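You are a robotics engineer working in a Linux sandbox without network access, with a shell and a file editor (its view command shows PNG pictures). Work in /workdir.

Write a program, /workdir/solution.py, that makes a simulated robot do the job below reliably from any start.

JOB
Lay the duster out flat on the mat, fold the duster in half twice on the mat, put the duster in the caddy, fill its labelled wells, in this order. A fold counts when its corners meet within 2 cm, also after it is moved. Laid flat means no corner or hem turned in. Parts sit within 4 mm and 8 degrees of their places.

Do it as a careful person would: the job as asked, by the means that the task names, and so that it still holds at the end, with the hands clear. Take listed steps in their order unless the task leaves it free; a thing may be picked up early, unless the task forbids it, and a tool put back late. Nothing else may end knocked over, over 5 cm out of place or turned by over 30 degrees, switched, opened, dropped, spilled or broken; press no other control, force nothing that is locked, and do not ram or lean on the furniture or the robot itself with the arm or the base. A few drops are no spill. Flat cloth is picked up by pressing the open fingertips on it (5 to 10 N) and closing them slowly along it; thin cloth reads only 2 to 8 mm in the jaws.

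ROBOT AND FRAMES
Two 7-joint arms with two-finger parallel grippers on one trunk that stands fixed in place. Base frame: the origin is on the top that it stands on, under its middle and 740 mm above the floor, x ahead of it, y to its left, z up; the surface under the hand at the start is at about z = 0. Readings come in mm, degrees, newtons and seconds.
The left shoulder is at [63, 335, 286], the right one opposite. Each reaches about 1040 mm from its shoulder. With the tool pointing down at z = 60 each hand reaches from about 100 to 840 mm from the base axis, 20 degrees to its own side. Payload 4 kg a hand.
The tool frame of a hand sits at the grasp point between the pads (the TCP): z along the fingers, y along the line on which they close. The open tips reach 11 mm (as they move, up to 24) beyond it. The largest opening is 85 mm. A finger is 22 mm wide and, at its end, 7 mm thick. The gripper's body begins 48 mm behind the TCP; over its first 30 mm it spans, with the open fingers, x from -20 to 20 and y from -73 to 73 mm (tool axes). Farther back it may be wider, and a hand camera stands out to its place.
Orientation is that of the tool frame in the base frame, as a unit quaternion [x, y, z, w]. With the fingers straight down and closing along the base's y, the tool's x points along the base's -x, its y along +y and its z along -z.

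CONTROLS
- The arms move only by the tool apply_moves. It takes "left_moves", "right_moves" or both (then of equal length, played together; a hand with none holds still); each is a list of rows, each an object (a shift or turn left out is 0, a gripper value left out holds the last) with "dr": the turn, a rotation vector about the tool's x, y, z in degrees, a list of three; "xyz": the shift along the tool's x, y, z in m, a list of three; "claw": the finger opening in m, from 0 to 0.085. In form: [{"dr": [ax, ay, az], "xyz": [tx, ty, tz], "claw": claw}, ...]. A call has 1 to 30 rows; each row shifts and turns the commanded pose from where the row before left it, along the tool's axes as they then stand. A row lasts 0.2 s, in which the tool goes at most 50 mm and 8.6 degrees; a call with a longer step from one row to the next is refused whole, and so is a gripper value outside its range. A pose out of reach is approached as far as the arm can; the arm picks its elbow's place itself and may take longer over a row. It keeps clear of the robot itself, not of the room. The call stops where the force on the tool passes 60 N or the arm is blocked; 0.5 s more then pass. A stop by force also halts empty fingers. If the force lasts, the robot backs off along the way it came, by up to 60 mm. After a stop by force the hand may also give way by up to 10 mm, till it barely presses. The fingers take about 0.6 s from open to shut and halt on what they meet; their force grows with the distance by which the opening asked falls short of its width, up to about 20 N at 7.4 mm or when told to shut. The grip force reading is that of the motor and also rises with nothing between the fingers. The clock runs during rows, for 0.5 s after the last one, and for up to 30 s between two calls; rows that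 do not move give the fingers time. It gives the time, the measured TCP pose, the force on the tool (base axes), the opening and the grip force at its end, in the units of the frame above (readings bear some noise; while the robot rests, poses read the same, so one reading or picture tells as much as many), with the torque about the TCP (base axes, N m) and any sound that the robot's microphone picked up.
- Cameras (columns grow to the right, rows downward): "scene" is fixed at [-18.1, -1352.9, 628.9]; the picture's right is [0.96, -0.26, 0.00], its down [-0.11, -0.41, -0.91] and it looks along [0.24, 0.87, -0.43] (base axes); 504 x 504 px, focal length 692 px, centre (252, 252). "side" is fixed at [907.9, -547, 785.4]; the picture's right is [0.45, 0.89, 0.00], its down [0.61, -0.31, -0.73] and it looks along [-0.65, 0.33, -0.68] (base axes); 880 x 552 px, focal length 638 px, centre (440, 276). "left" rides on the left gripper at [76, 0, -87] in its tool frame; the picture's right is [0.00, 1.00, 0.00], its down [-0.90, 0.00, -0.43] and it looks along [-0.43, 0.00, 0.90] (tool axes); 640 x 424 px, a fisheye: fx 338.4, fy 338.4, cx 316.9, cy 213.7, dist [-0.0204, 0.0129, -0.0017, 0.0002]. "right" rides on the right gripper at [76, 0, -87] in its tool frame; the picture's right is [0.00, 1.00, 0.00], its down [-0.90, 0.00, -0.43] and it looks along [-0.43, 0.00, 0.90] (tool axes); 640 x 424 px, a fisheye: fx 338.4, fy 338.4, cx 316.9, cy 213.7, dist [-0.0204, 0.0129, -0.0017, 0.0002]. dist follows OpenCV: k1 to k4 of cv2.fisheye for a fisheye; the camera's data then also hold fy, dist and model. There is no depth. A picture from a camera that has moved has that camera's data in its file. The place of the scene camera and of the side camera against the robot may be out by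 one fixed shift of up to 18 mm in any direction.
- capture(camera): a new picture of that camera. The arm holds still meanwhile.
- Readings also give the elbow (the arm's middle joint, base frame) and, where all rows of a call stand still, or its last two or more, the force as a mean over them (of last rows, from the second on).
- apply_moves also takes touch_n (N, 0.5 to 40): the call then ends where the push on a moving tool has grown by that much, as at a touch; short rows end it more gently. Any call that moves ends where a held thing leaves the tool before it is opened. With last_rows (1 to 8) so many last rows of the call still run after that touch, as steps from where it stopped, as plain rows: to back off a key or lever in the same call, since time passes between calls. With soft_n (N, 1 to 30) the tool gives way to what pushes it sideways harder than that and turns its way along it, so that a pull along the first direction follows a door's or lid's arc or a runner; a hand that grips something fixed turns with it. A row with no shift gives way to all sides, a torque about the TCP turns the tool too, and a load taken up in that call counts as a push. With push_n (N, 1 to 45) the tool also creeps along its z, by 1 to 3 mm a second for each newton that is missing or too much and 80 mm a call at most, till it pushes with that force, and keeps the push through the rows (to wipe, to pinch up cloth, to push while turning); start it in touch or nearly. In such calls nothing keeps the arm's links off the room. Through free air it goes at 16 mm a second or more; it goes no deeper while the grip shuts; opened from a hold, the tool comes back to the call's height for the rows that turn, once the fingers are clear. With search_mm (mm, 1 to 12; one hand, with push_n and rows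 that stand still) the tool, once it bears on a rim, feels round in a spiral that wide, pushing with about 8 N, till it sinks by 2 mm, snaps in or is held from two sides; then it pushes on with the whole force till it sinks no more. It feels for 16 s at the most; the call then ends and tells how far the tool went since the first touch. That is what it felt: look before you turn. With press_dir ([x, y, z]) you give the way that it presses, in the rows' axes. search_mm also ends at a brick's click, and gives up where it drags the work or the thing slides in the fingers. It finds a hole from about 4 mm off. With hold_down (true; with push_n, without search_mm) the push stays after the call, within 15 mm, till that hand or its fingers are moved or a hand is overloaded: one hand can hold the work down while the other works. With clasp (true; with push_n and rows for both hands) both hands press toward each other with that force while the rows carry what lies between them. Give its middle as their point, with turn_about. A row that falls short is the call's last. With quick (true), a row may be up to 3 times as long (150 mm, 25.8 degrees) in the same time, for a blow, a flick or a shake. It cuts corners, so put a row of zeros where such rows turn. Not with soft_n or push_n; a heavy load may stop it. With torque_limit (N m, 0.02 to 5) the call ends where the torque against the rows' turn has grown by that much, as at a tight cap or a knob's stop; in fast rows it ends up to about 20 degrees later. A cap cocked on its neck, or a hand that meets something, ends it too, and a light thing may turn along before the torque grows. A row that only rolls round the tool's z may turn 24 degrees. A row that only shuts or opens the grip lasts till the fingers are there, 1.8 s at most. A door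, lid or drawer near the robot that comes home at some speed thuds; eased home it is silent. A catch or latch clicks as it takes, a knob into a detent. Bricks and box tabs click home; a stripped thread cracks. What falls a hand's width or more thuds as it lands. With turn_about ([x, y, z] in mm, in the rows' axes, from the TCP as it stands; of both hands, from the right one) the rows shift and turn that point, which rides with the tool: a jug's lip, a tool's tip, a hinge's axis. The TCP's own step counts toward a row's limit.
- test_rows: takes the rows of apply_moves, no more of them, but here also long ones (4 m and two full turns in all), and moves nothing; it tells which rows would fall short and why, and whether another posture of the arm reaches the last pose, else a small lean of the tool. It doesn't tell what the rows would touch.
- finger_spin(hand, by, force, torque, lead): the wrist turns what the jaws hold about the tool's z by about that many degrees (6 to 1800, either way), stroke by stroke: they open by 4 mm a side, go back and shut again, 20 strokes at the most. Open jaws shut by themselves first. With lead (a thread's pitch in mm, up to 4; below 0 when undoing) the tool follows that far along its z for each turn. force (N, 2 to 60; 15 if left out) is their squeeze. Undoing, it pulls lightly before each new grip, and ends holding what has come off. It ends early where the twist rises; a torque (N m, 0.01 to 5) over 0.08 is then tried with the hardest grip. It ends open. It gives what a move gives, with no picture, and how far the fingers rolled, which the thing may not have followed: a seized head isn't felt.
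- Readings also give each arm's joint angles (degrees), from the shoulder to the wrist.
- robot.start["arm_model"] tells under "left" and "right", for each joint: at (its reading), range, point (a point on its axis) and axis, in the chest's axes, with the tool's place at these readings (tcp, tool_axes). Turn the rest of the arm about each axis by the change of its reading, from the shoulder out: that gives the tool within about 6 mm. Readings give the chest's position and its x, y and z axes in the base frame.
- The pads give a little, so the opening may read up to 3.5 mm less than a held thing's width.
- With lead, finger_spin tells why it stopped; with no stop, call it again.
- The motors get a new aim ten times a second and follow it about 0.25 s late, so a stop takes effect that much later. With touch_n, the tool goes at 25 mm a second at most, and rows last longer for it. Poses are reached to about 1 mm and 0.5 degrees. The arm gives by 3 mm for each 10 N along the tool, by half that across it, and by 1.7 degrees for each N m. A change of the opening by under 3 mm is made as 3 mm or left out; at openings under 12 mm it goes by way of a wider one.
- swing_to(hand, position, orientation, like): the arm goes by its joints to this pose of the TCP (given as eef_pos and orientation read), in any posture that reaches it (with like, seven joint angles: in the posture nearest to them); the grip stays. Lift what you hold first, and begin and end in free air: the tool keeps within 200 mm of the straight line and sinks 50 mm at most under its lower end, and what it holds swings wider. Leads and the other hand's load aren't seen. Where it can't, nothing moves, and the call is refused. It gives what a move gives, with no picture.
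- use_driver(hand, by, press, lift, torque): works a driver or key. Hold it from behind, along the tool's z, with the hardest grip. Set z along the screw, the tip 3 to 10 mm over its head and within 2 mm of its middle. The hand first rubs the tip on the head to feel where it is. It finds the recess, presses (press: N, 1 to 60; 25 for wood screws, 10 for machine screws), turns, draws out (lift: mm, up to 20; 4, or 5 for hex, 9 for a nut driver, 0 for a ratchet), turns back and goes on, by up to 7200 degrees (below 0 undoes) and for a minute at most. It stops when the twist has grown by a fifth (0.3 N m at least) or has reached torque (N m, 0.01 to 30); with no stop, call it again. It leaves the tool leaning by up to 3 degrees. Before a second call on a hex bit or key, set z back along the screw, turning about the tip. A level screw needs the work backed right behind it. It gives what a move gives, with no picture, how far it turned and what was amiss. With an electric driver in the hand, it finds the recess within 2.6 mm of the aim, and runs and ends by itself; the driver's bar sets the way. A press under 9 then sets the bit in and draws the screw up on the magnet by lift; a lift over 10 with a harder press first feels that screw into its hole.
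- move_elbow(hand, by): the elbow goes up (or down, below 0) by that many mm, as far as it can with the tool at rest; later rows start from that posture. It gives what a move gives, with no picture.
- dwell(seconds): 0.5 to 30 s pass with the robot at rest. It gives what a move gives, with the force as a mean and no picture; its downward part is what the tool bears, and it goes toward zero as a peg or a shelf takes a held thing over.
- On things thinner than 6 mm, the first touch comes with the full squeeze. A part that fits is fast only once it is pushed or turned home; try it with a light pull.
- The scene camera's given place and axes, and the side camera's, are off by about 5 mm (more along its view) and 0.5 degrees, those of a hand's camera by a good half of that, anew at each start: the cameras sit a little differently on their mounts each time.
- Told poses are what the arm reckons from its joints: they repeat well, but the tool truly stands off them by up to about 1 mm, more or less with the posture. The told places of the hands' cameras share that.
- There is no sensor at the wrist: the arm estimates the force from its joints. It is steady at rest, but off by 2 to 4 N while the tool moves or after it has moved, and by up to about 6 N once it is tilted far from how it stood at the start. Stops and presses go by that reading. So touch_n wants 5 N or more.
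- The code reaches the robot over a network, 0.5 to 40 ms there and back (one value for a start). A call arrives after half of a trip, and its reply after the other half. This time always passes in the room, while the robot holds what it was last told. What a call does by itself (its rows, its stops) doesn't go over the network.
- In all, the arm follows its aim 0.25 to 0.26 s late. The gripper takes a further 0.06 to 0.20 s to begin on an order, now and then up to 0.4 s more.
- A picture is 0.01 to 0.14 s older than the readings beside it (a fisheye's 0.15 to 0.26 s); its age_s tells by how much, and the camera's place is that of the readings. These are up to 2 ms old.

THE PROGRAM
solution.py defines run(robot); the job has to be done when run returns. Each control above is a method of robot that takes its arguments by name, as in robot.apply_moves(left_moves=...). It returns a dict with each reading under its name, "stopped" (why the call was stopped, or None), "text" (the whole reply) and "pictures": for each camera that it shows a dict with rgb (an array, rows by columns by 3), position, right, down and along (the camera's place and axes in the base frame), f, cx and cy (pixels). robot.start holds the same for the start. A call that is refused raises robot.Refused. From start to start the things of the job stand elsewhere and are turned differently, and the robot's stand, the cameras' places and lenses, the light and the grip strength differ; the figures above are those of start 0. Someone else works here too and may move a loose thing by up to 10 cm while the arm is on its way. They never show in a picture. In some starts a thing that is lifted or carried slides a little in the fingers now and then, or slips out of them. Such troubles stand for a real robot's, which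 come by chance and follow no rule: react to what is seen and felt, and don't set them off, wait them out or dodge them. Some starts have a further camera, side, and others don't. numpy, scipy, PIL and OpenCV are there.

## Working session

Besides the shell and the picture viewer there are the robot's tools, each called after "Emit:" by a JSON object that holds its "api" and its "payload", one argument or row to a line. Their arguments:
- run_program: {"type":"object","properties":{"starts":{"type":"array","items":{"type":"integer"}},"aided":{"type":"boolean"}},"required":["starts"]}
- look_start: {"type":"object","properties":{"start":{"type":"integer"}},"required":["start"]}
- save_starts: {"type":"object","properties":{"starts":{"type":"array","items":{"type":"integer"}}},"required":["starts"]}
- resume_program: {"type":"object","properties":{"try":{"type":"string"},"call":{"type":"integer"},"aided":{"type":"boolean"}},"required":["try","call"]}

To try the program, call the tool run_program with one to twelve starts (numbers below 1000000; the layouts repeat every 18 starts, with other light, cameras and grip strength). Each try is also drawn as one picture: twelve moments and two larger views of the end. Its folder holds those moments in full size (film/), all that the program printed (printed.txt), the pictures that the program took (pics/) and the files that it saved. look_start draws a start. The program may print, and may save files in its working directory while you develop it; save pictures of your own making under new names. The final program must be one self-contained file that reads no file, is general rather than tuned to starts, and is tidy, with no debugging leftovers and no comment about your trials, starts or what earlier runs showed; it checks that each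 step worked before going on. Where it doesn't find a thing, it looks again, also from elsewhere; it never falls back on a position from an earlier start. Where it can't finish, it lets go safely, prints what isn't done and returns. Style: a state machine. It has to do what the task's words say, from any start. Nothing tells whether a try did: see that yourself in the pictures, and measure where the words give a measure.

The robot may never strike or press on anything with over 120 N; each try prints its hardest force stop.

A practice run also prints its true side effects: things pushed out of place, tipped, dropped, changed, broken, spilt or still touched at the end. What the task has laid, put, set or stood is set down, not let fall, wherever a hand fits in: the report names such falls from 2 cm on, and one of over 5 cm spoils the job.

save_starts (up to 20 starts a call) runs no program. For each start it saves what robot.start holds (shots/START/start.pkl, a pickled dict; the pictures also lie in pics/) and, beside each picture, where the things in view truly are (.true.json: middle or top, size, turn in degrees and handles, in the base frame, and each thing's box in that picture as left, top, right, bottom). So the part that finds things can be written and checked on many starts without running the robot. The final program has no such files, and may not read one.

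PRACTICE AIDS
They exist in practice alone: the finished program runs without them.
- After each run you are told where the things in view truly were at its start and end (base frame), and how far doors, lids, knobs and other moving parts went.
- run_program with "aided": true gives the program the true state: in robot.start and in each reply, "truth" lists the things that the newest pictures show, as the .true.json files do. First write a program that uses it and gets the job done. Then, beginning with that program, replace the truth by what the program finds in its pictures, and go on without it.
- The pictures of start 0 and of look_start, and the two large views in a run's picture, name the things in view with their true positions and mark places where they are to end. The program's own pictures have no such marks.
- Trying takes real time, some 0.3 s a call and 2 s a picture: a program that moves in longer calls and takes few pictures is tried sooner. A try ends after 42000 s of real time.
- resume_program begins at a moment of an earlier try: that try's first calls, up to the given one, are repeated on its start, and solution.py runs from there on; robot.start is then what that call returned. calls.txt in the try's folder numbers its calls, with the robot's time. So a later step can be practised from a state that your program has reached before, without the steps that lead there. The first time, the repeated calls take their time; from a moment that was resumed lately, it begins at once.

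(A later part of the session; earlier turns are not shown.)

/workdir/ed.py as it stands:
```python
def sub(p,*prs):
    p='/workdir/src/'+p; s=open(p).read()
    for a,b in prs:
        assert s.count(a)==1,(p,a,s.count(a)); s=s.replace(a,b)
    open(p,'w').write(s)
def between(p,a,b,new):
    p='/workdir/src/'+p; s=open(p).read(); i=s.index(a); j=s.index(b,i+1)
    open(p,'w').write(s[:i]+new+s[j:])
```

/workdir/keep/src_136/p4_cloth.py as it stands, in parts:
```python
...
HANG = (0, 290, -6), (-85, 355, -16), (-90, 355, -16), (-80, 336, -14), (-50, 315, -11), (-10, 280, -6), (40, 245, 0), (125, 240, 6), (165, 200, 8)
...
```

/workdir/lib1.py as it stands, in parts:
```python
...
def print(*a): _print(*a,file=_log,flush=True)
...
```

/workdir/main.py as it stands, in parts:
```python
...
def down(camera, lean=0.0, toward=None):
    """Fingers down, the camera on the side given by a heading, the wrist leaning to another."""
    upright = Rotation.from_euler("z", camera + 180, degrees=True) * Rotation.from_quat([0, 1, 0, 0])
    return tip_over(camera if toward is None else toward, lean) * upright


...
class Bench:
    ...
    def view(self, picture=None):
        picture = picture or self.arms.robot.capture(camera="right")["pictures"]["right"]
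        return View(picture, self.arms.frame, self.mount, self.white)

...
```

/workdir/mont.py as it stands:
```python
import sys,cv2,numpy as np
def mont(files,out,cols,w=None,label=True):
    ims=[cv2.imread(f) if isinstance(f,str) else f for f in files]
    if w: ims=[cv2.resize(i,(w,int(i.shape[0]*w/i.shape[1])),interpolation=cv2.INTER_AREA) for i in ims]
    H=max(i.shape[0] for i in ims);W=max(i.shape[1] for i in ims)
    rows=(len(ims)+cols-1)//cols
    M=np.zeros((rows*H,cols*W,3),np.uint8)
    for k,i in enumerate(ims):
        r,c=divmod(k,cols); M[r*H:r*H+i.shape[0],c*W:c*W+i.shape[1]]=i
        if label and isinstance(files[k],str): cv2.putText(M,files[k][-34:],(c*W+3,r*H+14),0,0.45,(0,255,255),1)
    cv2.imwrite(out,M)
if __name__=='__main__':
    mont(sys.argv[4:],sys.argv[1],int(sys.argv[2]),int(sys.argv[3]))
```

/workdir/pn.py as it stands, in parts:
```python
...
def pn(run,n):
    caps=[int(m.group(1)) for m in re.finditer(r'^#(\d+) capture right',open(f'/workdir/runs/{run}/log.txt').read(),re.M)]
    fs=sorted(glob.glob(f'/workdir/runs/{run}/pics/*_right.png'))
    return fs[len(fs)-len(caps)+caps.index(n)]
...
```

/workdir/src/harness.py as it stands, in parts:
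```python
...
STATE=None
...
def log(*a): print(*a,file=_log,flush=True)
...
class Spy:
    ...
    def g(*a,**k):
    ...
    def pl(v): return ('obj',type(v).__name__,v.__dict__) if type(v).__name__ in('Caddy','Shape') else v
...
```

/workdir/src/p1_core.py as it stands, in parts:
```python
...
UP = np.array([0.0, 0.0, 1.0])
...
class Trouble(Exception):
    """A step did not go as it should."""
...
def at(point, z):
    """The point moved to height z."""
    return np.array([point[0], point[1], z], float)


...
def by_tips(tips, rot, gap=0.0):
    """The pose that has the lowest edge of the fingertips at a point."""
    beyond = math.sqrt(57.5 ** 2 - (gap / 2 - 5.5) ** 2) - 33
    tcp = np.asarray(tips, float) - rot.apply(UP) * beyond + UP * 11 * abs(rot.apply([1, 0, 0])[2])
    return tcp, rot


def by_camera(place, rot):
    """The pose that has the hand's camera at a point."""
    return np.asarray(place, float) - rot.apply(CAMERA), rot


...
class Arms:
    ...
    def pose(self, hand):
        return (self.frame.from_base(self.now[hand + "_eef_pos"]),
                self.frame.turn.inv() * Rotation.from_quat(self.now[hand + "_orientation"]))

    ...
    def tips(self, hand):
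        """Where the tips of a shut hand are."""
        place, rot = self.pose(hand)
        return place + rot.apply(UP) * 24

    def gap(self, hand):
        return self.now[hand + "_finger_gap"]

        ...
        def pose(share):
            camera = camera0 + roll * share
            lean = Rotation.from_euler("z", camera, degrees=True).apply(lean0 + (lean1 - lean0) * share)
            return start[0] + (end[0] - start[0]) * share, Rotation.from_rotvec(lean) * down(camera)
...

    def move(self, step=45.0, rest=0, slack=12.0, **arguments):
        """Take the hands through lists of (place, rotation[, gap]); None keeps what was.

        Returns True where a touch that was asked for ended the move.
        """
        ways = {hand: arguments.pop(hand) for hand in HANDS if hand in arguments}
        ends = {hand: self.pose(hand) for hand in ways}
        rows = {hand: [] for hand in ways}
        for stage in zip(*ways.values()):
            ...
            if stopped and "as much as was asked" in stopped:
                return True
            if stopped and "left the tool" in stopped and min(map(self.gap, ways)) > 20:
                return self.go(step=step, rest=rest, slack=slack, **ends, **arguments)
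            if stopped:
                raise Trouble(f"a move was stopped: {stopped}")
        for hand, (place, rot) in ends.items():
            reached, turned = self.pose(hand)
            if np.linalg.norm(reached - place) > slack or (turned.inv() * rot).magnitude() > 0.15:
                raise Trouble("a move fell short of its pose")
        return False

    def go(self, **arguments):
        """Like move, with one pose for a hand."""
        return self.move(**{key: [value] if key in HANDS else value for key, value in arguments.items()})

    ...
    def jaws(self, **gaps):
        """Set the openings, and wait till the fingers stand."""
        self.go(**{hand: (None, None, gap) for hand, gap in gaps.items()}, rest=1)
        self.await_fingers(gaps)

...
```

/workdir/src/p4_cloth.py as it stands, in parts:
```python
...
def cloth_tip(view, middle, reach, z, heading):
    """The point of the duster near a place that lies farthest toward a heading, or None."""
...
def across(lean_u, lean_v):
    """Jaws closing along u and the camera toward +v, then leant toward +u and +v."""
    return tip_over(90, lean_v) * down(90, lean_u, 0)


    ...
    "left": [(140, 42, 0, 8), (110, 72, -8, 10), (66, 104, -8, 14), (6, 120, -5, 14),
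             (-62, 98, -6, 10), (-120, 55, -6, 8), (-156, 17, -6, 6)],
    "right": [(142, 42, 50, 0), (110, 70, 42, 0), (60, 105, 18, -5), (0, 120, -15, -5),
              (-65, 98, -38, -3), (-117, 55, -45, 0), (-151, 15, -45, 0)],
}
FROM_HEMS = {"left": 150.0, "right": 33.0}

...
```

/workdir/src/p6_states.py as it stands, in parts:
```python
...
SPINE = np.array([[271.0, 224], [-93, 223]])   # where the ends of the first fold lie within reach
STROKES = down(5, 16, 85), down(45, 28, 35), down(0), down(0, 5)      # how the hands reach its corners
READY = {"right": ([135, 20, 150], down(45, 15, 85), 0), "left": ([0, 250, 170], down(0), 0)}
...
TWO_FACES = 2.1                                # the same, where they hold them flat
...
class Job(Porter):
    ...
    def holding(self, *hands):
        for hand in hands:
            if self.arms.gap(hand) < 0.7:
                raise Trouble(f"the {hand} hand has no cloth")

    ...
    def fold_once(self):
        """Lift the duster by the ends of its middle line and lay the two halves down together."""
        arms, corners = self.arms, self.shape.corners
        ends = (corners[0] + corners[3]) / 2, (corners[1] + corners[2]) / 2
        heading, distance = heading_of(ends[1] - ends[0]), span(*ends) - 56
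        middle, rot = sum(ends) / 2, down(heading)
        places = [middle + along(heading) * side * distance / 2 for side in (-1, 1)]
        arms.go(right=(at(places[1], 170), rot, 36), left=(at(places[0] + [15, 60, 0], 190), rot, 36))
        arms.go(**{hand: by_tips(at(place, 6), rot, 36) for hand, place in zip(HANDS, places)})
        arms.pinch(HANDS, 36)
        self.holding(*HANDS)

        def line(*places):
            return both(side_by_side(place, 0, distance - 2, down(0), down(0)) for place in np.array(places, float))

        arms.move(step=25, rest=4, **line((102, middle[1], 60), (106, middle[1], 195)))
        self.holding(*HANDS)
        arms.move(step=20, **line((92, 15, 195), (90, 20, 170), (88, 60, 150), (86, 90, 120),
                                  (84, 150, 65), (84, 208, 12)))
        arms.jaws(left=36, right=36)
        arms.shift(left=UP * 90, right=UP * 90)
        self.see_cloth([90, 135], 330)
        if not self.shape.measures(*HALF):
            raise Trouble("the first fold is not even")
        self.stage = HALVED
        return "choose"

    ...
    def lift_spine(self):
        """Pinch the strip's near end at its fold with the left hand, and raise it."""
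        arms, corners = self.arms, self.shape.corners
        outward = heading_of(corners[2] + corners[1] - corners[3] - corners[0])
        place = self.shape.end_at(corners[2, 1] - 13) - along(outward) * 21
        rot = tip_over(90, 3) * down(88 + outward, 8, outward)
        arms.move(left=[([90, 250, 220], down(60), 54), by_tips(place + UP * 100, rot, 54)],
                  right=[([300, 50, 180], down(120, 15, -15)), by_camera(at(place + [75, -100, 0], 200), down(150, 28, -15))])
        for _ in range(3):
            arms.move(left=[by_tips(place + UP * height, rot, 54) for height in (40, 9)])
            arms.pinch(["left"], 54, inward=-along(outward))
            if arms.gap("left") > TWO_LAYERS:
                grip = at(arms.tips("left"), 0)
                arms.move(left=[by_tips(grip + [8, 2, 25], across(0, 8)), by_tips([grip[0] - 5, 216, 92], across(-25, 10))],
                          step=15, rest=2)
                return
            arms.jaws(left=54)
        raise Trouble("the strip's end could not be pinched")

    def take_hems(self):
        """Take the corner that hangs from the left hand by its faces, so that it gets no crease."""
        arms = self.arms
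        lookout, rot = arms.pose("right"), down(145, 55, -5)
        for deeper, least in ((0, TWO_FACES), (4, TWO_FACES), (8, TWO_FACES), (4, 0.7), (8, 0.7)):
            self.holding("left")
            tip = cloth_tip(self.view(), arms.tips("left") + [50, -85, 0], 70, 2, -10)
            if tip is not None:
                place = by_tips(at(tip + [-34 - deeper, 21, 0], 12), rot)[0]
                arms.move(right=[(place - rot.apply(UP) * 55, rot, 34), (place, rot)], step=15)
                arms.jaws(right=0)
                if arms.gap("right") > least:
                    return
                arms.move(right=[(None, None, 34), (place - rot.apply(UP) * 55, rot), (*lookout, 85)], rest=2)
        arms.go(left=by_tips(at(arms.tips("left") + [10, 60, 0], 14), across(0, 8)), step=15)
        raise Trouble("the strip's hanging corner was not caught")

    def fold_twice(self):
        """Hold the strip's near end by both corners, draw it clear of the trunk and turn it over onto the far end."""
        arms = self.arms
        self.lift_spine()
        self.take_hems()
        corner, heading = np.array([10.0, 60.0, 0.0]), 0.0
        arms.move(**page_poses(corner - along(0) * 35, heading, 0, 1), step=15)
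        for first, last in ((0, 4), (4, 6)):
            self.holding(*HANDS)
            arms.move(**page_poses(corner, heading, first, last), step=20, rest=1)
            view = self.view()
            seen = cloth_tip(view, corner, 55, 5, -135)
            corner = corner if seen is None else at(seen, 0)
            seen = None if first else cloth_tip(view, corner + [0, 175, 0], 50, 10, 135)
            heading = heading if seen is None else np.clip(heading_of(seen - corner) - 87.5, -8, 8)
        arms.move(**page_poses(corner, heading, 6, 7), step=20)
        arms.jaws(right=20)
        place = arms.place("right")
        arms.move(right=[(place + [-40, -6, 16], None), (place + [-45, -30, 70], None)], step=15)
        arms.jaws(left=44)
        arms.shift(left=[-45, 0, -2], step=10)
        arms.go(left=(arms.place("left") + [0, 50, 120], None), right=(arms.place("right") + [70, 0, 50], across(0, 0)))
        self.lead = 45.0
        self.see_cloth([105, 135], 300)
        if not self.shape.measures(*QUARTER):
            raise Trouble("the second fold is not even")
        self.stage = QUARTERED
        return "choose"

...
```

```bash
cd /workdir && cat > hem.py <<'E'
import sys,re,glob,numpy as np
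for d in sorted(sum((glob.glob(f'runs/{a}_*') if '_' not in a else ['runs/'+a] for a in sys.argv[1:]),[])):
    on=False; c=None; gl=None; lines=open(d+'/log.txt').read().split('\n'); out=[]
    for i,l in enumerate(lines):
        if l.startswith('== fold_twice'): on=True
        elif l.startswith('==') and on: break
        m=re.search(r'own (\[\[.*\]\]) D',l)
        if m: c=np.array(eval(m[1]))
        m=re.match(r'#(\d+) t=\S+ ap l \[([^\]]*)\].*gap=(\S+)',l)
        if m: gl=m[3]; pl=np.array(m[2].split(),float)
        m=re.match(r' +cloth_tip \[(.*) 2\. *\]',l)
        if on and m:
            t=np.array(m[1].split()+[0],float); g=None; cs=[]
            for k in lines[i:]:
                m=re.search(r'own (\[\[.*\]\]) D',k)
                if m and not cs: cs.append(np.array(eval(m[1])))
                m=re.match(r'#(\d+) t=\S+ ap r .*gap=(\S+)',k)
                if m and float(m[2])<15: g=m[2]; break
            f=lambda a:str(np.round(a).astype(int).tolist()).replace(' ','')
            out.append(f"L{gl} z{pl[2]:.0f} tip{f(t[:2]-pl[:2])} B{f(c[1]-t)} C{f(c[2]-t)} push{f(cs[0][1:3,:2]-c[1:3,:2]) if cs else ''} => {g}")
    print(d[5:],'\n      '.join(out))
E
python hem.py 140 141 142 143; python -c "
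from main import *
np.set_printoptions(precision=2,suppress=True)
print(down(145,55,-5).as_matrix().T)"
```

```text
140_start12 L4.4 z109 tip[55,-92] B[-3,-11,1] C[-1,1,1] push[[-2,4],[-2,3]] => 2.4
140_start13 L4.1 z110 tip[59,-94] B[-7,-6,1] C[-3,0,1] push[[-3,4],[-3,5]] => 2.4
140_start14 L6.4 z110 tip[58,-96] B[-5,-4,1] C[-3,3,1] push[[-2,1],[0,1]] => 2.4
140_start3 L4.3 z107 tip[53,-106] B[-1,0,1] C[1,10,1] push[[0,1],[-8,8]] => 1.9
      L4.3 z107 tip[55,-102] B[-1,0,1] C[0,20,1] push[[-1,1],[-5,1]] => 1.9
      L4.3 z107 tip[71,-84] B[-4,-17,4] C[0,0,1] push[[0,0],[0,0]] => 2.4
140_start4 L6.4 z110 tip[58,-103] B[-3,-6,2] C[0,0,1] push[[-1,0],[0,0]] => 2.5
140_start8 L6.4 z109 tip[59,-103] B[-7,-5,2] C[-2,0,1] push[[0,0],[-1,0]] => 2.6
141_start0 L2.5 z111 tip[81,-104] B[-12,0,5] C[-2,4,1] push[[0,0],[-6,6]] => 2.0
      L2.5 z111 tip[81,-99] B[-11,3,6] C[-1,4,1] push[[-1,-1],[-4,4]] => 2.0
      L2.5 z111 tip[81,-96] B[-11,3,6] C[-1,5,1] push[[0,0],[-2,2]] => 2.0
141_start1 L4.9 z109 tip[51,-97] B[1,-2,1] C[2,6,1] push[[-2,0],[-8,8]] => 1.9
      L4.9 z109 tip[69,-84] B[-3,-13,5] C[0,-1,1] push => 2.3
141_start10 L4.4 z109 tip[57,-99] B[-4,-6,1] C[0,0,1] push[[-1,0],[-1,1]] => 2.3
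141_start11 L4.5 z111 tip[56,-86] B[-6,-10,1] C[-3,-2,1] push[[-2,4],[-3,4]] => 2.6
141_start15 L6.0 z108 tip[58,-106] B[-4,-5,3] C[0,0,1] push[[0,1],[0,0]] => 2.4
141_start16 L6.9 z110 tip[61,-100] B[-8,-7,2] C[-2,-1,1] push => 2.3
141_start17 L5.1 z111 tip[56,-78] B[-4,-7,1] C[0,2,1] push[[-11,6],[-11,7]] => 1.9
      L5.1 z111 tip[52,-82] B[0,2,1] C[-4,17,1] push[[-9,7],[-10,8]] => 1.9
      L5.1 z111 tip[50,-78] B[0,1,1] C[-7,24,1] push[[-4,3],[-6,1]] => 2.4
141_start2 L6.0 z111 tip[59,-101] B[-7,-3,3] C[-1,-1,1] push[[0,0],[-2,1]] => 2.8
141_start5 L4.3 z108 tip[52,-103] B[1,-1,1] C[2,8,1] push[[-1,2],[-9,10]] => 1.9
      L4.3 z108 tip[58,-97] B[1,-1,3] C[1,16,1] push[[-1,2],[-7,1]] => 1.6
      L4.3 z108 tip[72,-80] B[-2,-15,6] C[0,-1,1] push => 2.4
141_start6 L6.1 z108 tip[56,-101] B[-4,-5,1] C[-2,1,1] push => 2.3
141_start7 L6.0 z110 tip[60,-106] B[-4,-2,4] C[0,0,1] push[[0,0],[0,0]] => 2.4
141_start9 L6.0 z110 tip[59,-99] B[-6,-8,1] C[-2,2,1] push[[0,1],[1,0]] => 2.4
142_start0 L6.5 z111 tip[61,-96] B[-7,-6,1] C[-2,5,1] push[[0,1],[0,1]] => 2.8
143_start0 L2.8 z114 tip[83,-113] B[-15,17,15] C[0,0,9] push[[-8,8],[-10,14]] => 0.0
      L2.8 z114 tip[92,-99] B[-12,19,11] C[-2,-1,1] push[[-1,0],[-7,8]] => 2.0
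      L2.8 z114 tip[88,-96] B[-10,16,8] C[0,-1,1] push[[-1,-1],[-8,6]] => 2.0
      L2.8 z114 tip[86,-90] B[-7,10,11] C[-1,0,1] push[[-1,0],[-2,3]] => 2.0
143_start14 L4.4 z108 tip[60,-98] B[-6,-6,1] C[-3,1,1] push[[-1,0],[-1,1]] => 2.4
143_start19 L4.3 z110 tip[50,-102] B[1,0,1] C[2,10,1] push[[-3,2],[-9,11]] => 1.9
      L4.3 z110 tip[54,-96] B[1,0,3] C[0,20,1] push[[-1,2],[-6,2]] => 1.7
      L4.3 z110 tip[68,-92] B[2,0,5] C[3,18,1] push[[-3,4],[-9,8]] => 1.7
      L4.3 z110 tip[81,-68] B[-2,-16,7] C[0,-1,3] push[[0,0],[1,1]] => 2.4
143_start21 L6.0 z109 tip[56,-94] B[-4,-12,1] C[-1,0,1] push[[-2,2],[-1,1]] => 2.4
143_start22 L4.0 z108 tip[57,-101] B[-4,-4,2] C[-1,0,1] push[[-1,1],[-4,4]] => 2.3
143_start23 L5.5 z109 tip[56,-102] B[-4,-5,1] C[-2,0,1] push[[-1,1],[-2,2]] => 3.0
143_start28 L6.0 z110 tip[57,-98] B[-5,-9,3] C[1,-1,1] push[[0,0],[-1,1]] => 2.4
143_start29 L4.9 z109 tip[55,-98] B[-3,-4,1] C[-1,1,1] push[[-2,3],[-2,4]] => 2.9
143_start33 L3.1 z110 tip[65,-104] B[-2,-8,9] C[2,-1,14] push[[0,1],[0,2]] => 2.3
143_start34 L4.6 z109 tip[55,-103] B[-2,1,1] C[-1,16,1] push[[-5,3],[-7,9]] => 1.9
      L4.6 z109 tip[57,-76] B[-6,-22,3] C[-2,0,1] push[[-1,2],[-4,4]] => 4.9
143_start35 
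143_start9 
[[-0.45  0.54  0.71]
 [ 0.36  0.84 -0.41]
 [-0.82  0.07 -0.57]]
```

```bash
cd /workdir && f(){ awk '/== fold_twice/{p=1} p&&/capture/{print $1; exit}' runs/$1/log.txt | tr -d '#'; }; python mont.py a.png 2 640 $(for r in 143_start0 141_start0 143_start33 143_start21; do printf "runs/$r/pics/%03d_right.png " $(f $r); done)
```

```text
[ WARN:0@0.006] global loadsave.cpp:275 findDecoder imread_('runs/143_start0/pics/111_right.png'): can't open/read file: check file path/integrity
[ WARN:0@0.006] global loadsave.cpp:275 findDecoder imread_('runs/141_start0/pics/109_right.png'): can't open/read file: check file path/integrity
[ WARN:0@0.006] global loadsave.cpp:275 findDecoder imread_('runs/143_start33/pics/129_right.png'): can't open/read file: check file path/integrity
Traceback (most recent call last):
  File "/workdir/mont.py", line 13, in <module>
    mont(sys.argv[4:],sys.argv[1],int(sys.argv[2]),int(sys.argv[3]))
    ~~~~^^^^^^^^^^^^^^^^^^^^^^^^^^^^^^^^^^^^^^^^^^^^^^^^^^^^^^^^^^^^
  File "/workdir/mont.py", line 4, in mont
    if w: ims=[cv2.resize(i,(w,int(i.shape[0]*w/i.shape[1])),interpolation=cv2.INTER_AREA) for i in ims]
                                   ^^^^^^^
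AttributeError: 'NoneType' object has no attribute 'shape'
```

```bash
cd /workdir && cat > pic.py <<'E'
import sys,re,glob
# pic.py RUN CALL -> file of the capture with that harness number
def pic(run,call):
    caps=[(int(m[1]),m[2]) for m in (re.match(r'#(\d+) capture (\w+)',l) for l in open(f'runs/{run}/log.txt')) if m]
    fs=[f for f in sorted(glob.glob(f'runs/{run}/pics/*.png')) if '/000_' not in f]
    return fs[[c for c,_ in caps].index(int(call))]
if __name__=='__main__': print(*[pic(sys.argv[1],c) for c in sys.argv[2:]])
E
f(){ awk '/== fold_twice/{p=1} p&&/capture/{print $1; exit}' runs/$1/log.txt | tr -d '#'; }; python mont.py a.png 2 640 $(for r in 143_start0 141_start0 143_start33 143_start21; do python pic.py $r $(f $r); done)
```

```text
(no output)
```

View /workdir/a.png

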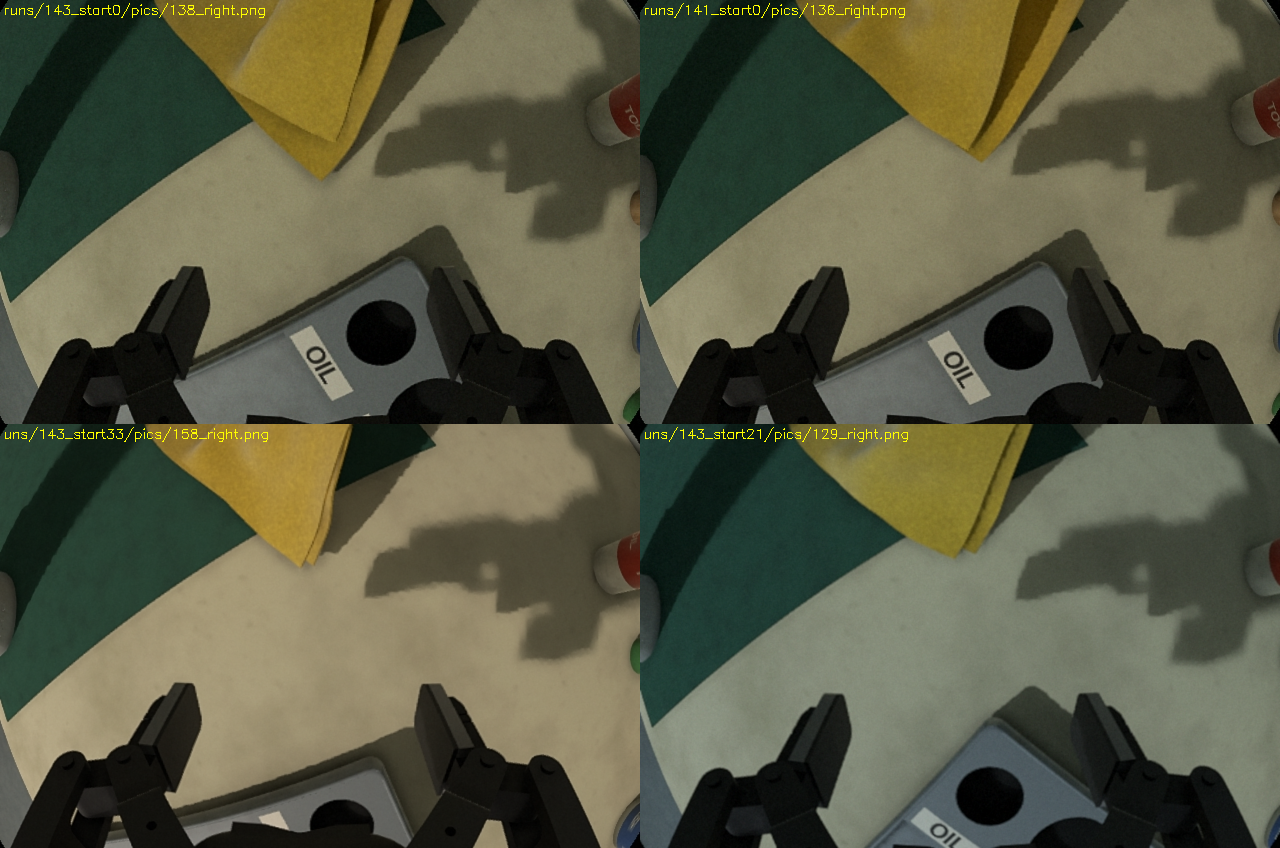

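```bash
cd /workdir && cat > f1.py <<'E'
import sys,re,glob,numpy as np
f=lambda a:str(np.round(a).astype(int).tolist()).replace(' ','')
for d in sorted(sum((glob.glob(f'runs/{a}_*') if '_' not in a else ['runs/'+a] for a in sys.argv[1:]),[])):
    on=False; out=[]; c=None; g=[]; last=''
    for l in open(d+'/log.txt'):
        if l.startswith('== fold_once'): on=True; out.append('flat'+f(c)+' seen'+last)
        elif l.startswith('==') and on: break
        m=re.match(r' +cloth (\[\[.*\]\]) sides',l)
        if m: last=f(np.array(eval(m[1]))-c[:,:2])
        m=re.search(r'gap=(\S+)',l)
        if m and on and float(m[1])<12 and len(g)<4: g.append(m[1])
        m=re.search(r'own (\[\[.*\]\]) D.*top (\S+)',l)
        if m:
            c=np.array(eval(m[1]))
            if on and np.linalg.norm(c[0]-c[3])<150 and 'capture' not in l: out.append(f"top{m[2][:-2]} A-D{f(c[0]-c[3])} B-C{f(c[1]-c[2])} u{c[:,0].mean():.0f}")
    print(d[5:],out[:1][0] if out else '','\n    ',g,' | '.join(out[1:3]+out[-1:]))
E
python f1.py 143
```

```text
143_start0 flat[[-98,-135,5],[260,-130,1],[260,226,1],[-97,221,4]] seen[[1,2],[-1,2],[0,0],[3,1]] 
     ['2.5', '2.5', '2.5', '2.5'] top207 A-D[-10,-8,-3] B-C[-5,-10,1] u103 | top26 A-D[-8,-7,3] B-C[-7,-7,1] u81 | top17 A-D[-8,-7,3] B-C[-6,-7,1] u81
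143_start14 flat[[-100,-130,3],[257,-129,1],[256,225,1],[-100,224,6]] seen[[3,0],[-1,-1],[0,-4],[4,-2]] 
     ['2.4', '2.0', '2.4', '2.0'] top209 A-D[-10,-8,0] B-C[-8,-19,-3] u104 | top28 A-D[-8,-5,2] B-C[-8,-13,1] u82 | top18 A-D[-8,-5,2] B-C[-8,-13,1] u82
143_start19 flat[[-99,-129,3],[260,-129,1],[262,226,1],[-98,226,5]] seen[[3,0],[-3,0],[-1,-4],[4,-3]] 
     ['2.4', '1.9', '2.4', '1.9'] top207 A-D[-11,-18,-3] B-C[-6,-14,-1] u103 | top26 A-D[-8,-7,3] B-C[-6,-9,1] u82 | top17 A-D[-8,-7,3] B-C[-6,-9,1] u82
143_start21 flat[[-101,-135,3],[257,-132,1],[262,225,1],[-98,222,3]] seen[[3,2],[-2,3],[-2,0],[3,-1]] 
     ['2.4', '2.0', '2.0', '2.0'] top208 A-D[-12,-10,-2] B-C[-7,-11,-3] u106 | top27 A-D[-10,-8,1] B-C[-8,-11,1] u84 | top18 A-D[-10,-9,1] B-C[-8,-11,1] u84
143_start22 flat[[-95,-132,3],[260,-132,1],[262,223,1],[-91,223,7]] seen[[2,0],[-2,1],[-1,-2],[1,-1]] 
     ['2.0', '2.0', '2.0', '2.0'] top206 A-D[-9,-7,-3] B-C[-7,-8,0] u104 | top25 A-D[-6,-7,1] B-C[-5,-7,1] u83 | top18 A-D[-5,-8,1] B-C[-5,-7,1] u84
143_start23 flat[[-99,-132,3],[257,-129,1],[256,225,1],[-103,224,4]] seen[[3,1],[-2,1],[0,-3],[6,-1]] 
     ['3.0', '2.2', '2.2', '2.2'] top208 A-D[-12,-9,-1] B-C[-7,-5,-3] u104 | top27 A-D[-4,-14,0] B-C[-5,-9,1] u79 | top31 A-D[-5,-15,0] B-C[-5,-9,1] u79
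143_start28 flat[[-98,-134,3],[260,-132,3],[266,225,1],[-93,221,5]] seen[[2,1],[-2,1],[-2,-2],[2,-1]] 
     ['2.8', '2.0', '2.8', '2.0'] top208 A-D[-13,-10,-1] B-C[-10,-9,0] u107 | top26 A-D[-9,-8,3] B-C[-9,-7,5] u84 | top17 A-D[-9,-8,3] B-C[-9,-7,5] u84
143_start29 flat[[-95,-132,5],[260,-130,1],[262,226,1],[-96,222,3]] seen[[1,0],[-1,1],[0,-2],[3,-3]] 
     ['2.3', '2.3', '2.3', '2.3'] top208 A-D[-8,-5,-4] B-C[-6,-12,1] u106 | top26 A-D[-6,-6,4] B-C[-7,-6,1] u84 | top18 A-D[-7,-7,4] B-C[-7,-6,1] u84
143_start33 flat[[-97,-132,6],[262,-126,1],[260,228,1],[-98,222,5]] seen[[3,0],[-1,0],[0,-4],[5,-1]] 
     ['2.3', '2.1', '2.3', '2.1'] top208 A-D[-10,-9,-2] B-C[-6,-6,-2] u103 | top27 A-D[-7,-10,5] B-C[-7,-10,1] u84 | top17 A-D[-7,-10,5] B-C[-7,-10,1] u84
143_start34 flat[[-101,-125,8],[256,-127,1],[260,228,1],[-98,227,3]] seen[[2,2],[1,3],[2,1],[3,0]] 
     ['2.7', '2.3', '2.7', '1.9'] top205 A-D[-9,-4,-4] B-C[-10,-17,-1] u103 | top26 A-D[-10,-7,6] B-C[-7,-10,0] u82 | top18 A-D[-9,-8,7] B-C[-7,-10,0] u82
143_start35 flat[[-93,-133,3],[260,-132,1],[264,221,1],[-96,223,4]] seen[[1,1],[-1,2],[-2,-1],[2,-1]] 
     ['2.4', '2.4', '2.4', '2.4'] top205 A-D[-12,-9,-1] B-C[-5,-12,-1] u103 | top26 A-D[-8,-9,2] B-C[-7,-7,1] u80 | top18 A-D[-9,-8,2] B-C[-7,-7,1] u80
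143_start9 flat[[-100,-132,3],[260,-132,1],[262,224,1],[-98,223,5]] seen[[3,2],[-1,4],[-1,1],[3,0]] 
     ['2.4', '1.6', '2.4', '1.6'] top205 A-D[-19,-7,1] B-C[-11,-23,-1] u100 | top30 A-D[-15,-12,1] B-C[-9,-17,1] u86 | top34 A-D[-15,-12,1] B-C[-10,-15,0] u87
```

```bash
cd /workdir && cat > crop.py <<'E'
import sys,re,glob,cv2,numpy as np
from pic import pic
# crop.py STATE RUN... : the last capture before STATE begins, centre crop
st=sys.argv[1]; ims=[]
for d in sorted(sum((glob.glob(f'runs/{a}_*') if '_' not in a else ['runs/'+a] for a in sys.argv[2:]),[])):
    n=None; ok=False; last=''
    for l in open(d+'/log.txt'):
        m=re.match(r'#(\d+) capture',l)
        if m: n=m[1]
        if l.startswith('   cloth ['): last=l.strip()
        if re.match('(== |!! TROUBLE )('+st+')',l): ok=True; break
    if ok:
        print(d[5:],last); im=cv2.imread(pic(d[5:],n)); b,g,r=cv2.split(im.astype(int)); m=(r>1.9*b)&(g>1.5*b)&(r>70)
        ys,xs=np.nonzero(m); cx,cy=int(np.clip(np.median(xs),150,490)),int(np.clip(np.median(ys),150,274))
        im=cv2.resize(im[cy-150:cy+150,cx-150:cx+150],(390,390),interpolation=cv2.INTER_CUBIC); cv2.putText(im,d[5:],(4,14),0,0.5,(255,255,255),1); ims.append(im)
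while len(ims)%4: ims.append(ims[0]*0)
cv2.imwrite('a.png',np.vstack([np.hstack(ims[i:i+4]) for i in range(0,len(ims),4)]))
E
python crop.py 'put_in|the second' 143
```

```text
143_start0 cloth [[-9, 80], [175, 74], [165, 255], [-2, 259]] sides [183.7 181.9 166.6 179.8] area 0.246 blunt [14.1 14.1 19.8 22.6]
143_start14 cloth [[-5, 55], [179, 53], [161, 239], [-18, 229]] sides [184.2 187.4 179.2 174.8] area 0.258 blunt [19.8 14.1 21.2 28.3]
143_start19 cloth [[-8, 44], [174, 37], [165, 226], [-19, 218]] sides [181.7 189.1 184.7 174.5] area 0.259 blunt [17.7 14.1 17.  15.5]
143_start21 cloth [[-7, 51], [178, 54], [158, 240], [-20, 226]] sides [185.3 186.9 177.9 176. ] area 0.259 blunt [22.  15.6 18.4 28.4]
143_start22 cloth [[-3, 55], [178, 60], [156, 246], [-20, 231]] sides [181.8 186.8 176.6 176.5] area 0.256 blunt [19.1 14.1 16.3 24.1]
143_start23 cloth [[-9, 56], [175, 50], [163, 237], [-15, 225]] sides [184.1 187.1 178.8 168.6] area 0.259 blunt [26.2 14.1 16.2 31.8]
143_start28 cloth [[-6, 52], [175, 43], [168, 233], [-15, 225]] sides [180.7 190.4 183.  173. ] area 0.263 blunt [26.9 14.1 17.  33.9]
143_start29 cloth [[-9, 53], [177, 47], [162, 233], [-5, 231]] sides [186.9 187.  167.5 178.9] area 0.258 blunt [29.  14.1 17.  23.3]
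143_start33 cloth [[3, 46], [185, 43], [170, 230], [-13, 212]] sides [181.6 188.  183.5 166.5] area 0.256 blunt [20.6 14.2 17.  36.9]
143_start34 cloth [[-2, 38], [175, 52], [151, 239], [-8, 235]] sides [177.7 188.9 159.  197.3] area 0.263 blunt [18.4 15.6 17.  53.9]
143_start35 cloth [[-4, 71], [180, 61], [158, 245], [2, 265]] sides [184.5 185.9 157.1 194.2] area 0.241 blunt [12.7 12.7 22.6 18.4]
```

View /workdir/a.png

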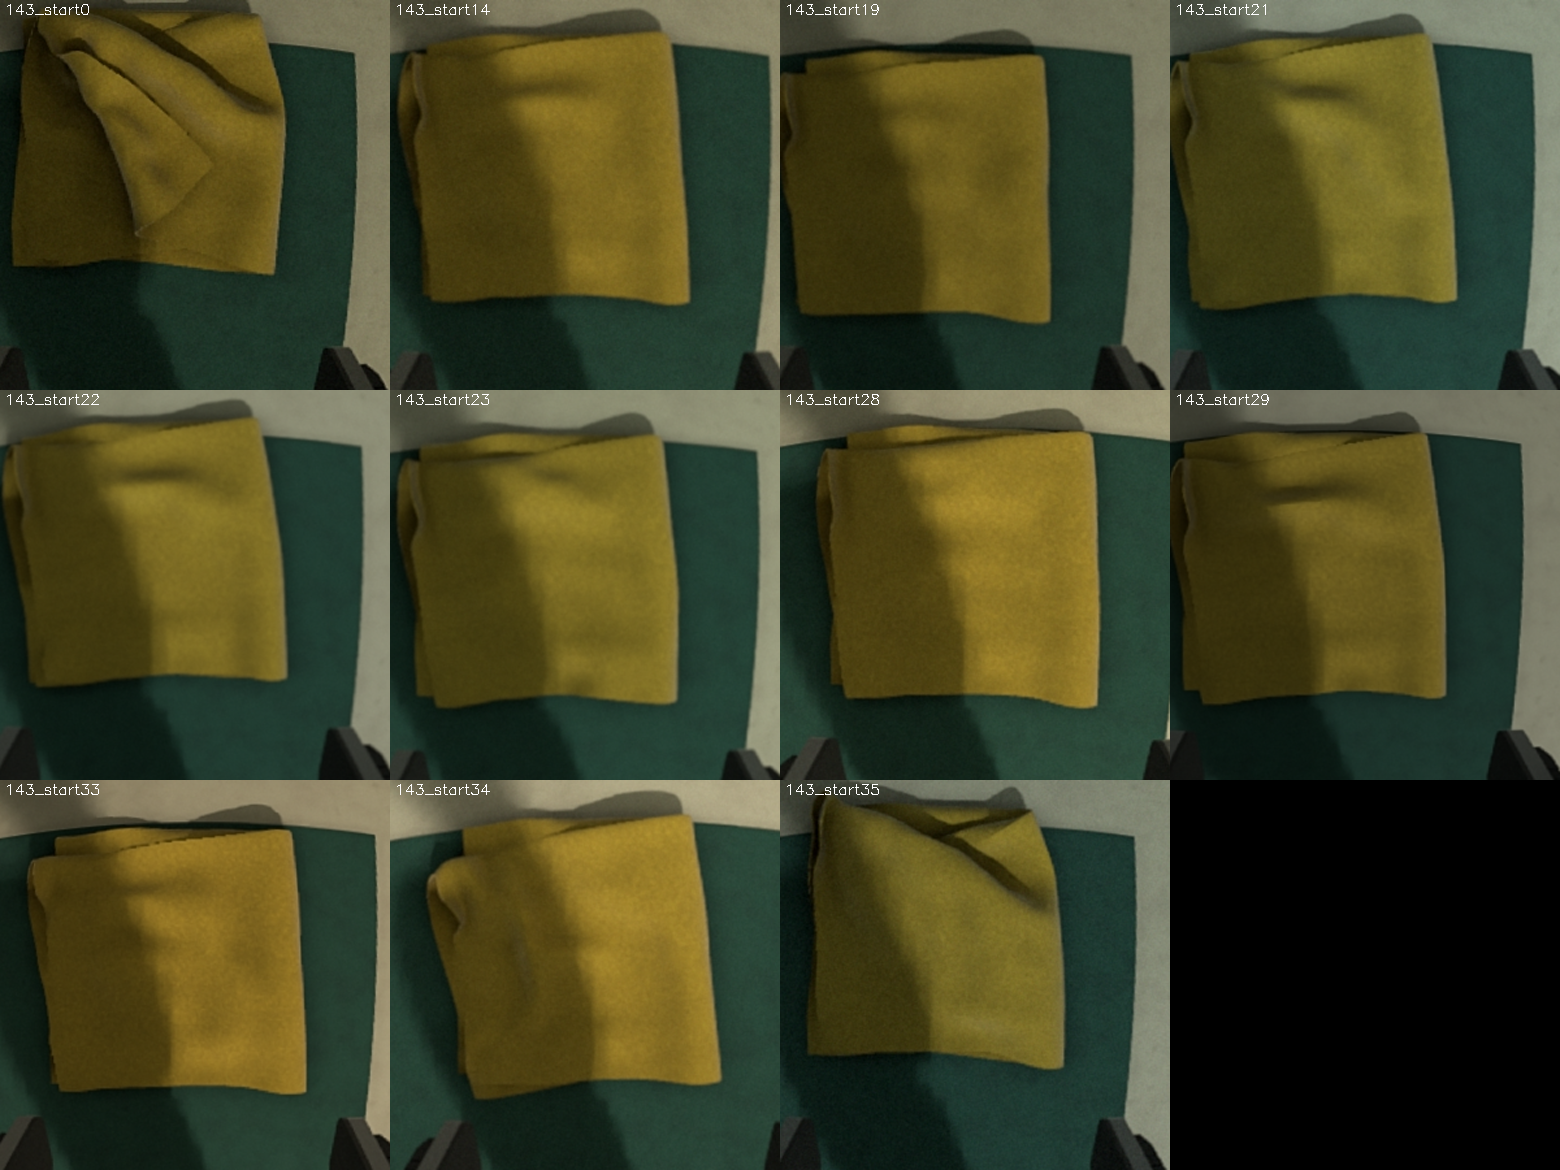

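```bash
cd /workdir && python - <<'E'
from ed import *
sub('p4_cloth.py',('{"left": 150.0, "right": 33.0}','{"left": 155.0, "right": 38.0}'),
('(-62, 98, -6, 10), (-120, 55, -6, 8), (-156, 17, -6, 6)','(-58, 98, -6, 10), (-113, 55, -6, 8), (-147, 17, -6, 6)'),
('(-65, 98, -38, -3), (-117, 55, -45, 0), (-151, 15, -45, 0)','(-68, 98, -38, -3), (-123, 55, -43, 0), (-160, 15, -43, 0)'))
between('p6_states.py','    def take_hems(self):','    def fold_twice(self):','''    def take_hems(self):
        """Take the corner that hangs from the left hand by its faces, so that it gets no crease."""
        arms = self.arms
        lookout, rot = arms.pose("right"), down(145, 55, -5)
        for deeper, behind in ((0, 7), (3, 12), (6, 3), (3, 19), (6, 12)):
            self.holding("left")
            tip = cloth_tip(self.view(), arms.tips("left") + [50, -85, 0], 70, 2, -5)
            if tip is not None:
                place = by_tips([tip[0] - 34 - deeper, 0.6 * tip[1] + 0.4 * (HANG - 95) + 21, 12], rot)[0]
                around = place + [0, behind, 2]
                before = around - rot.apply(UP) * 55
                arms.move(right=[(before, rot, 46), (around, rot), (around, rot, 34), (place, rot)], step=15)
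                arms.jaws(right=0)
                if arms.gap("right") > TWO_FACES:
                    return
                arms.move(right=[(None, None, 34), (before, rot), (*lookout, 85)], rest=2)
        arms.go(left=by_tips(at(arms.tips("left") + [10, 60, 0], 14), across(0, 8)), step=15)
        raise Trouble("the strip's hanging corner was not caught")

''')
sub('p6_states.py',('[grip[0] - 5, 216, 92]','[grip[0] - 5, HANG, 92]'),
('by_camera(at(place + [75, -100, 0], 200), down(150, 28, -15))','by_camera([place[0] + 75, HANG - 105, 200], down(150, 28, -15))'),
('STROKES = down','HANG = 216.0                                   # the v at which the strip\'s end is held up\nSTROKES = down'),
('middle, rot = sum(ends) / 2, down(heading)','middle, rot = sum(ends) / 2 - [0, 2, 0], down(heading)'))
sub('p1_core.py',('def move(self, step=45.0, rest=0, slack=12.0, **arguments):','def move(self, step=45.0, rest=0, slack=12.0, again=True, **arguments):'),
('''            if np.linalg.norm(reached - place) > slack or (turned.inv() * rot).magnitude() > 0.15:
''','''            if np.linalg.norm(reached - place) > slack or (turned.inv() * rot).magnitude() > 0.15:
                if again:
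                    return self.go(step=step, rest=rest, slack=slack, again=False, **ends, **arguments)
'''))
E
grep -n "def fold_twice" src/p6_states.py; awk '/== fill after call 146/{p=1} p' runs/143_start19/log.txt | grep -vE '^ +own|joints allow a turn about the tool.s z of: \[[-0-9., ]*\]$' | sed -E 's/ own \[\[.*//' | cut -c1-200 | awk '/== park after call 199/{q=1} q{n++} n<22' | grep -E '==|!!|true|held|lying|> right hand|#(19[89]|20)' | tail -50;  awk '/== park after call 199/{p=1} p{n++; if(n<24)print}' runs/143_start19/log.txt | cut -c1-260
```

```text
386:    def fold_twice(self):
== fill after call 146 rt=569 cpu=9
   held 35 [-1.2  0.  64.2] was [-0.2  0.  62.2] tilt -0.1
#154 t=282.1 ap r [400.  165.7 104.7] F=[-0.1 -0.   1.6] gap=0.0 J=[ 31  37  36 103 -28  50 -28] stopped in row 12 (right hand): the held thing left the tool; the commanded pose is now the measured on
     > right joints allow a turn about the tool's z of: [180.0, -290.0] stopped in row 12 (right hand): the held thing left the tool; the commanded pose is now the measured one
!! TROUBLE a move was stopped: stopped in row 12 (right hand): the held thing left the tool; the commanded pose is now the measured one
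== recover after call 154 rt=580 cpu=9
      true tool oil dropper [437.7 208.6  54. ] tilt 0
   lying 52 [566.1 281.5  26. ] -25 0.56
   lying 30 [363.2 279.2  15. ] 111 0.45
   lying 26 [439.9 289.6  13. ] 97 0.47
   lying 35 [424.8 287.2  17.5] -82 0.21
== fill after call 163 rt=593 cpu=12
   held 35 [-1.8  0.  62.8] was [-0.3  0.  61.7] tilt 0.0
      true tool oil dropper [390.3 152.7  73. ] tilt 0
   held 35 [-1.1  0.  62.9] was [-0.3  0.  61.7] tilt 0.0
      true tool oil dropper [386.1  86.3  94. ] tilt 0
   held 35 [-0.9  0.  63.3] was [-0.3  0.  61.7] tilt -0.6
== fill after call 179 rt=612 cpu=13
      true tool oil dropper [386.8  87.   58. ] tilt 0
!! TROUBLE the polish is not in the hand
== recover after call 185 rt=619 cpu=13
      true polish tin [558.6 309.7  26. ] tilt 89
   lying 52 [543.  321.9  26. ] -41 0.51
   lying 30 [363.3 279.2  15. ] 111 0.45
   lying 26 [440.8 280.4  13. ] 97 0.48
   lying 52 [542.9 323.3  26. ] -41 0.5
   lying 52 [543.3 323.3  26. ] -42 0.51
== park after call 197 rt=637 cpu=16
#198 t=358.8 ap r [594.3 276.1 179. ] F=[-1.1  0.2  0.3] gap=84.7 J=[ -6  66  36  30 -62 102 -67] 
#199 capture right
   lying 52 [591.5 282.5  26. ] 139 0.82
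== park after call 199 rt=641 cpu=16
#200 t=360.5 ap r [591.3 276.6 179. ] F=[-0.4  0.1  1.1] gap=84.7 J=[-11  76  49   2 -78 114 -72] 
!! TROUBLE a move fell short of its pose
== recover after call 200 rt=642 cpu=16
#201 t=361.4 ap l [-70.3 271.2 300. ] F=[ 0.2  0.2 -1.6] gap=85.2 J=[ 38  -4  -6 112   0  72   1] 
#201 t=361.4 ap r [591.4 276.6 179.1] F=[-0.3 -0.   0.8] gap=84.7 J=[-11  76  49   2 -78 114 -72] 
#202 t=362.1 ap l [-70.3 271.2 300. ] F=[ 0.3  0.4 -1.7] gap=85.2 J=[ 38  -4  -6 112   0  72   1] 
#202 t=362.1 ap r [590.5 276.7 184.8] F=[-0.6 -0.6  0.1] gap=84.7 J=[-11  76  48   2 -78 114 -73] 
#203 t=365.1 ap l [-70.4 271.2 300. ] F=[ 0.4  0.2 -1.9] gap=85.2 J=[ 38  -4  -6 112   0  72   1] 
#203 t=365.1 ap r [378.2 221.4 280.8] F=[ 0.4 -0.1  0.6] gap=84.7 J=[ 50  36  70  82 -39  85 -85] 
#204 t=368.9 sw r [378.2 221.3 281.1] F=[-0.8 -0.4  0.5] gap=84.7 J=[  11   24    0   81   -5   73 -114] 
#205 capture right
#206 t=373.4 ap r [218.6   5.6 367.5] F=[-0.   1.   1.7] gap=84.7 J=[ 15 -22   3 113  -6  77  34] 
#207 capture right
#208 t=376.7 ap r [382.3 -16.3 263.7] F=[0.1 0.8 0.2] gap=84.7 J=[ -6  10   9 105  -4  74 -19] 
#209 capture right
   lying 52 [544.2 323.3  26. ] -42 0.51
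   lying 30 [362.1 279.2  15. ] 110 0.45
== park after call 199 rt=641 cpu=16
#200 t=360.5 ap r [591.3 276.6 179. ] F=[-0.4  0.1  1.1] gap=84.7 J=[-11  76  49   2 -78 114 -72] 
     > right hand out of reach, approached as far as the arm can: row 2 (row 2: joint 4 at its end (1 is at the shoulder); short by 2.0 mm and 4.0 degrees) right joints allow a turn about the tool's z of: [100.0, -240.0]
!! TROUBLE a move fell short of its pose
== recover after call 200 rt=642 cpu=16
#201 t=361.4 ap l [-70.3 271.2 300. ] F=[ 0.2  0.2 -1.6] gap=85.2 J=[ 38  -4  -6 112   0  72   1] 
#201 t=361.4 ap r [591.4 276.6 179.1] F=[-0.3 -0.   0.8] gap=84.7 J=[-11  76  49   2 -78 114 -72] 
     > left joints allow a turn about the tool's z of: [170.0, -170.0] right joints allow a turn about the tool's z of: [100.0, -240.0]
#202 t=362.1 ap l [-70.3 271.2 300. ] F=[ 0.3  0.4 -1.7] gap=85.2 J=[ 38  -4  -6 112   0  72   1] 
#202 t=362.1 ap r [590.5 276.7 184.8] F=[-0.6 -0.6  0.1] gap=84.7 J=[-11  76  48   2 -78 114 -73] 
     > left joints allow a turn about the tool's z of: [170.0, -170.0] right joints allow a turn about the tool's z of: [90.0, -250.0]
#203 t=365.1 ap l [-70.4 271.2 300. ] F=[ 0.4  0.2 -1.9] gap=85.2 J=[ 38  -4  -6 112   0  72   1] 
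#203 t=365.1 ap r [378.2 221.4 280.8] F=[ 0.4 -0.1  0.6] gap=84.7 J=[ 50  36  70  82 -39  85 -85] 
     > left joints allow a turn about the tool's z of: [170.0, -170.0] right joints allow a turn about the tool's z of: [110.0, -290.0]
#204 t=368.9 sw r [378.2 221.3 281.1] F=[-0.8 -0.4  0.5] gap=84.7 J=[  11   24    0   81   -5   73 -114] 
#205 capture right own [[387, 28, 6], [381, 26, 7], [384, 18, 10], [393, 20, 5]] D 14/14 open 0.26 top 34.0
#206 t=373.4 ap r [218.6   5.6 367.5] F=[-0.   1.   1.7] gap=84.7 J=[ 15 -22   3 113  -6  77  34] 
     > right joints allow a turn about the tool's z of: [290.0, -240.0]
#207 capture right own [[387, 28, 6], [381, 26, 7], [384, 18, 10], [393, 20, 5]] D 14/14 open 0.26 top 34.0
#208 t=376.7 ap r [382.3 -16.3 263.7] F=[0.1 0.8 0.2] gap=84.7 J=[ -6  10   9 105  -4  74 -19] 
     > right joints allow a turn about the tool's z of: [160.0, -200.0]
#209 capture right own [[387, 28, 6], [381, 26, 7], [384, 18, 10], [393, 20, 5]] D 14/14 open 0.26 top 34.0
   standing 52 [577.3 324.3   0. ] 0 0.34
```

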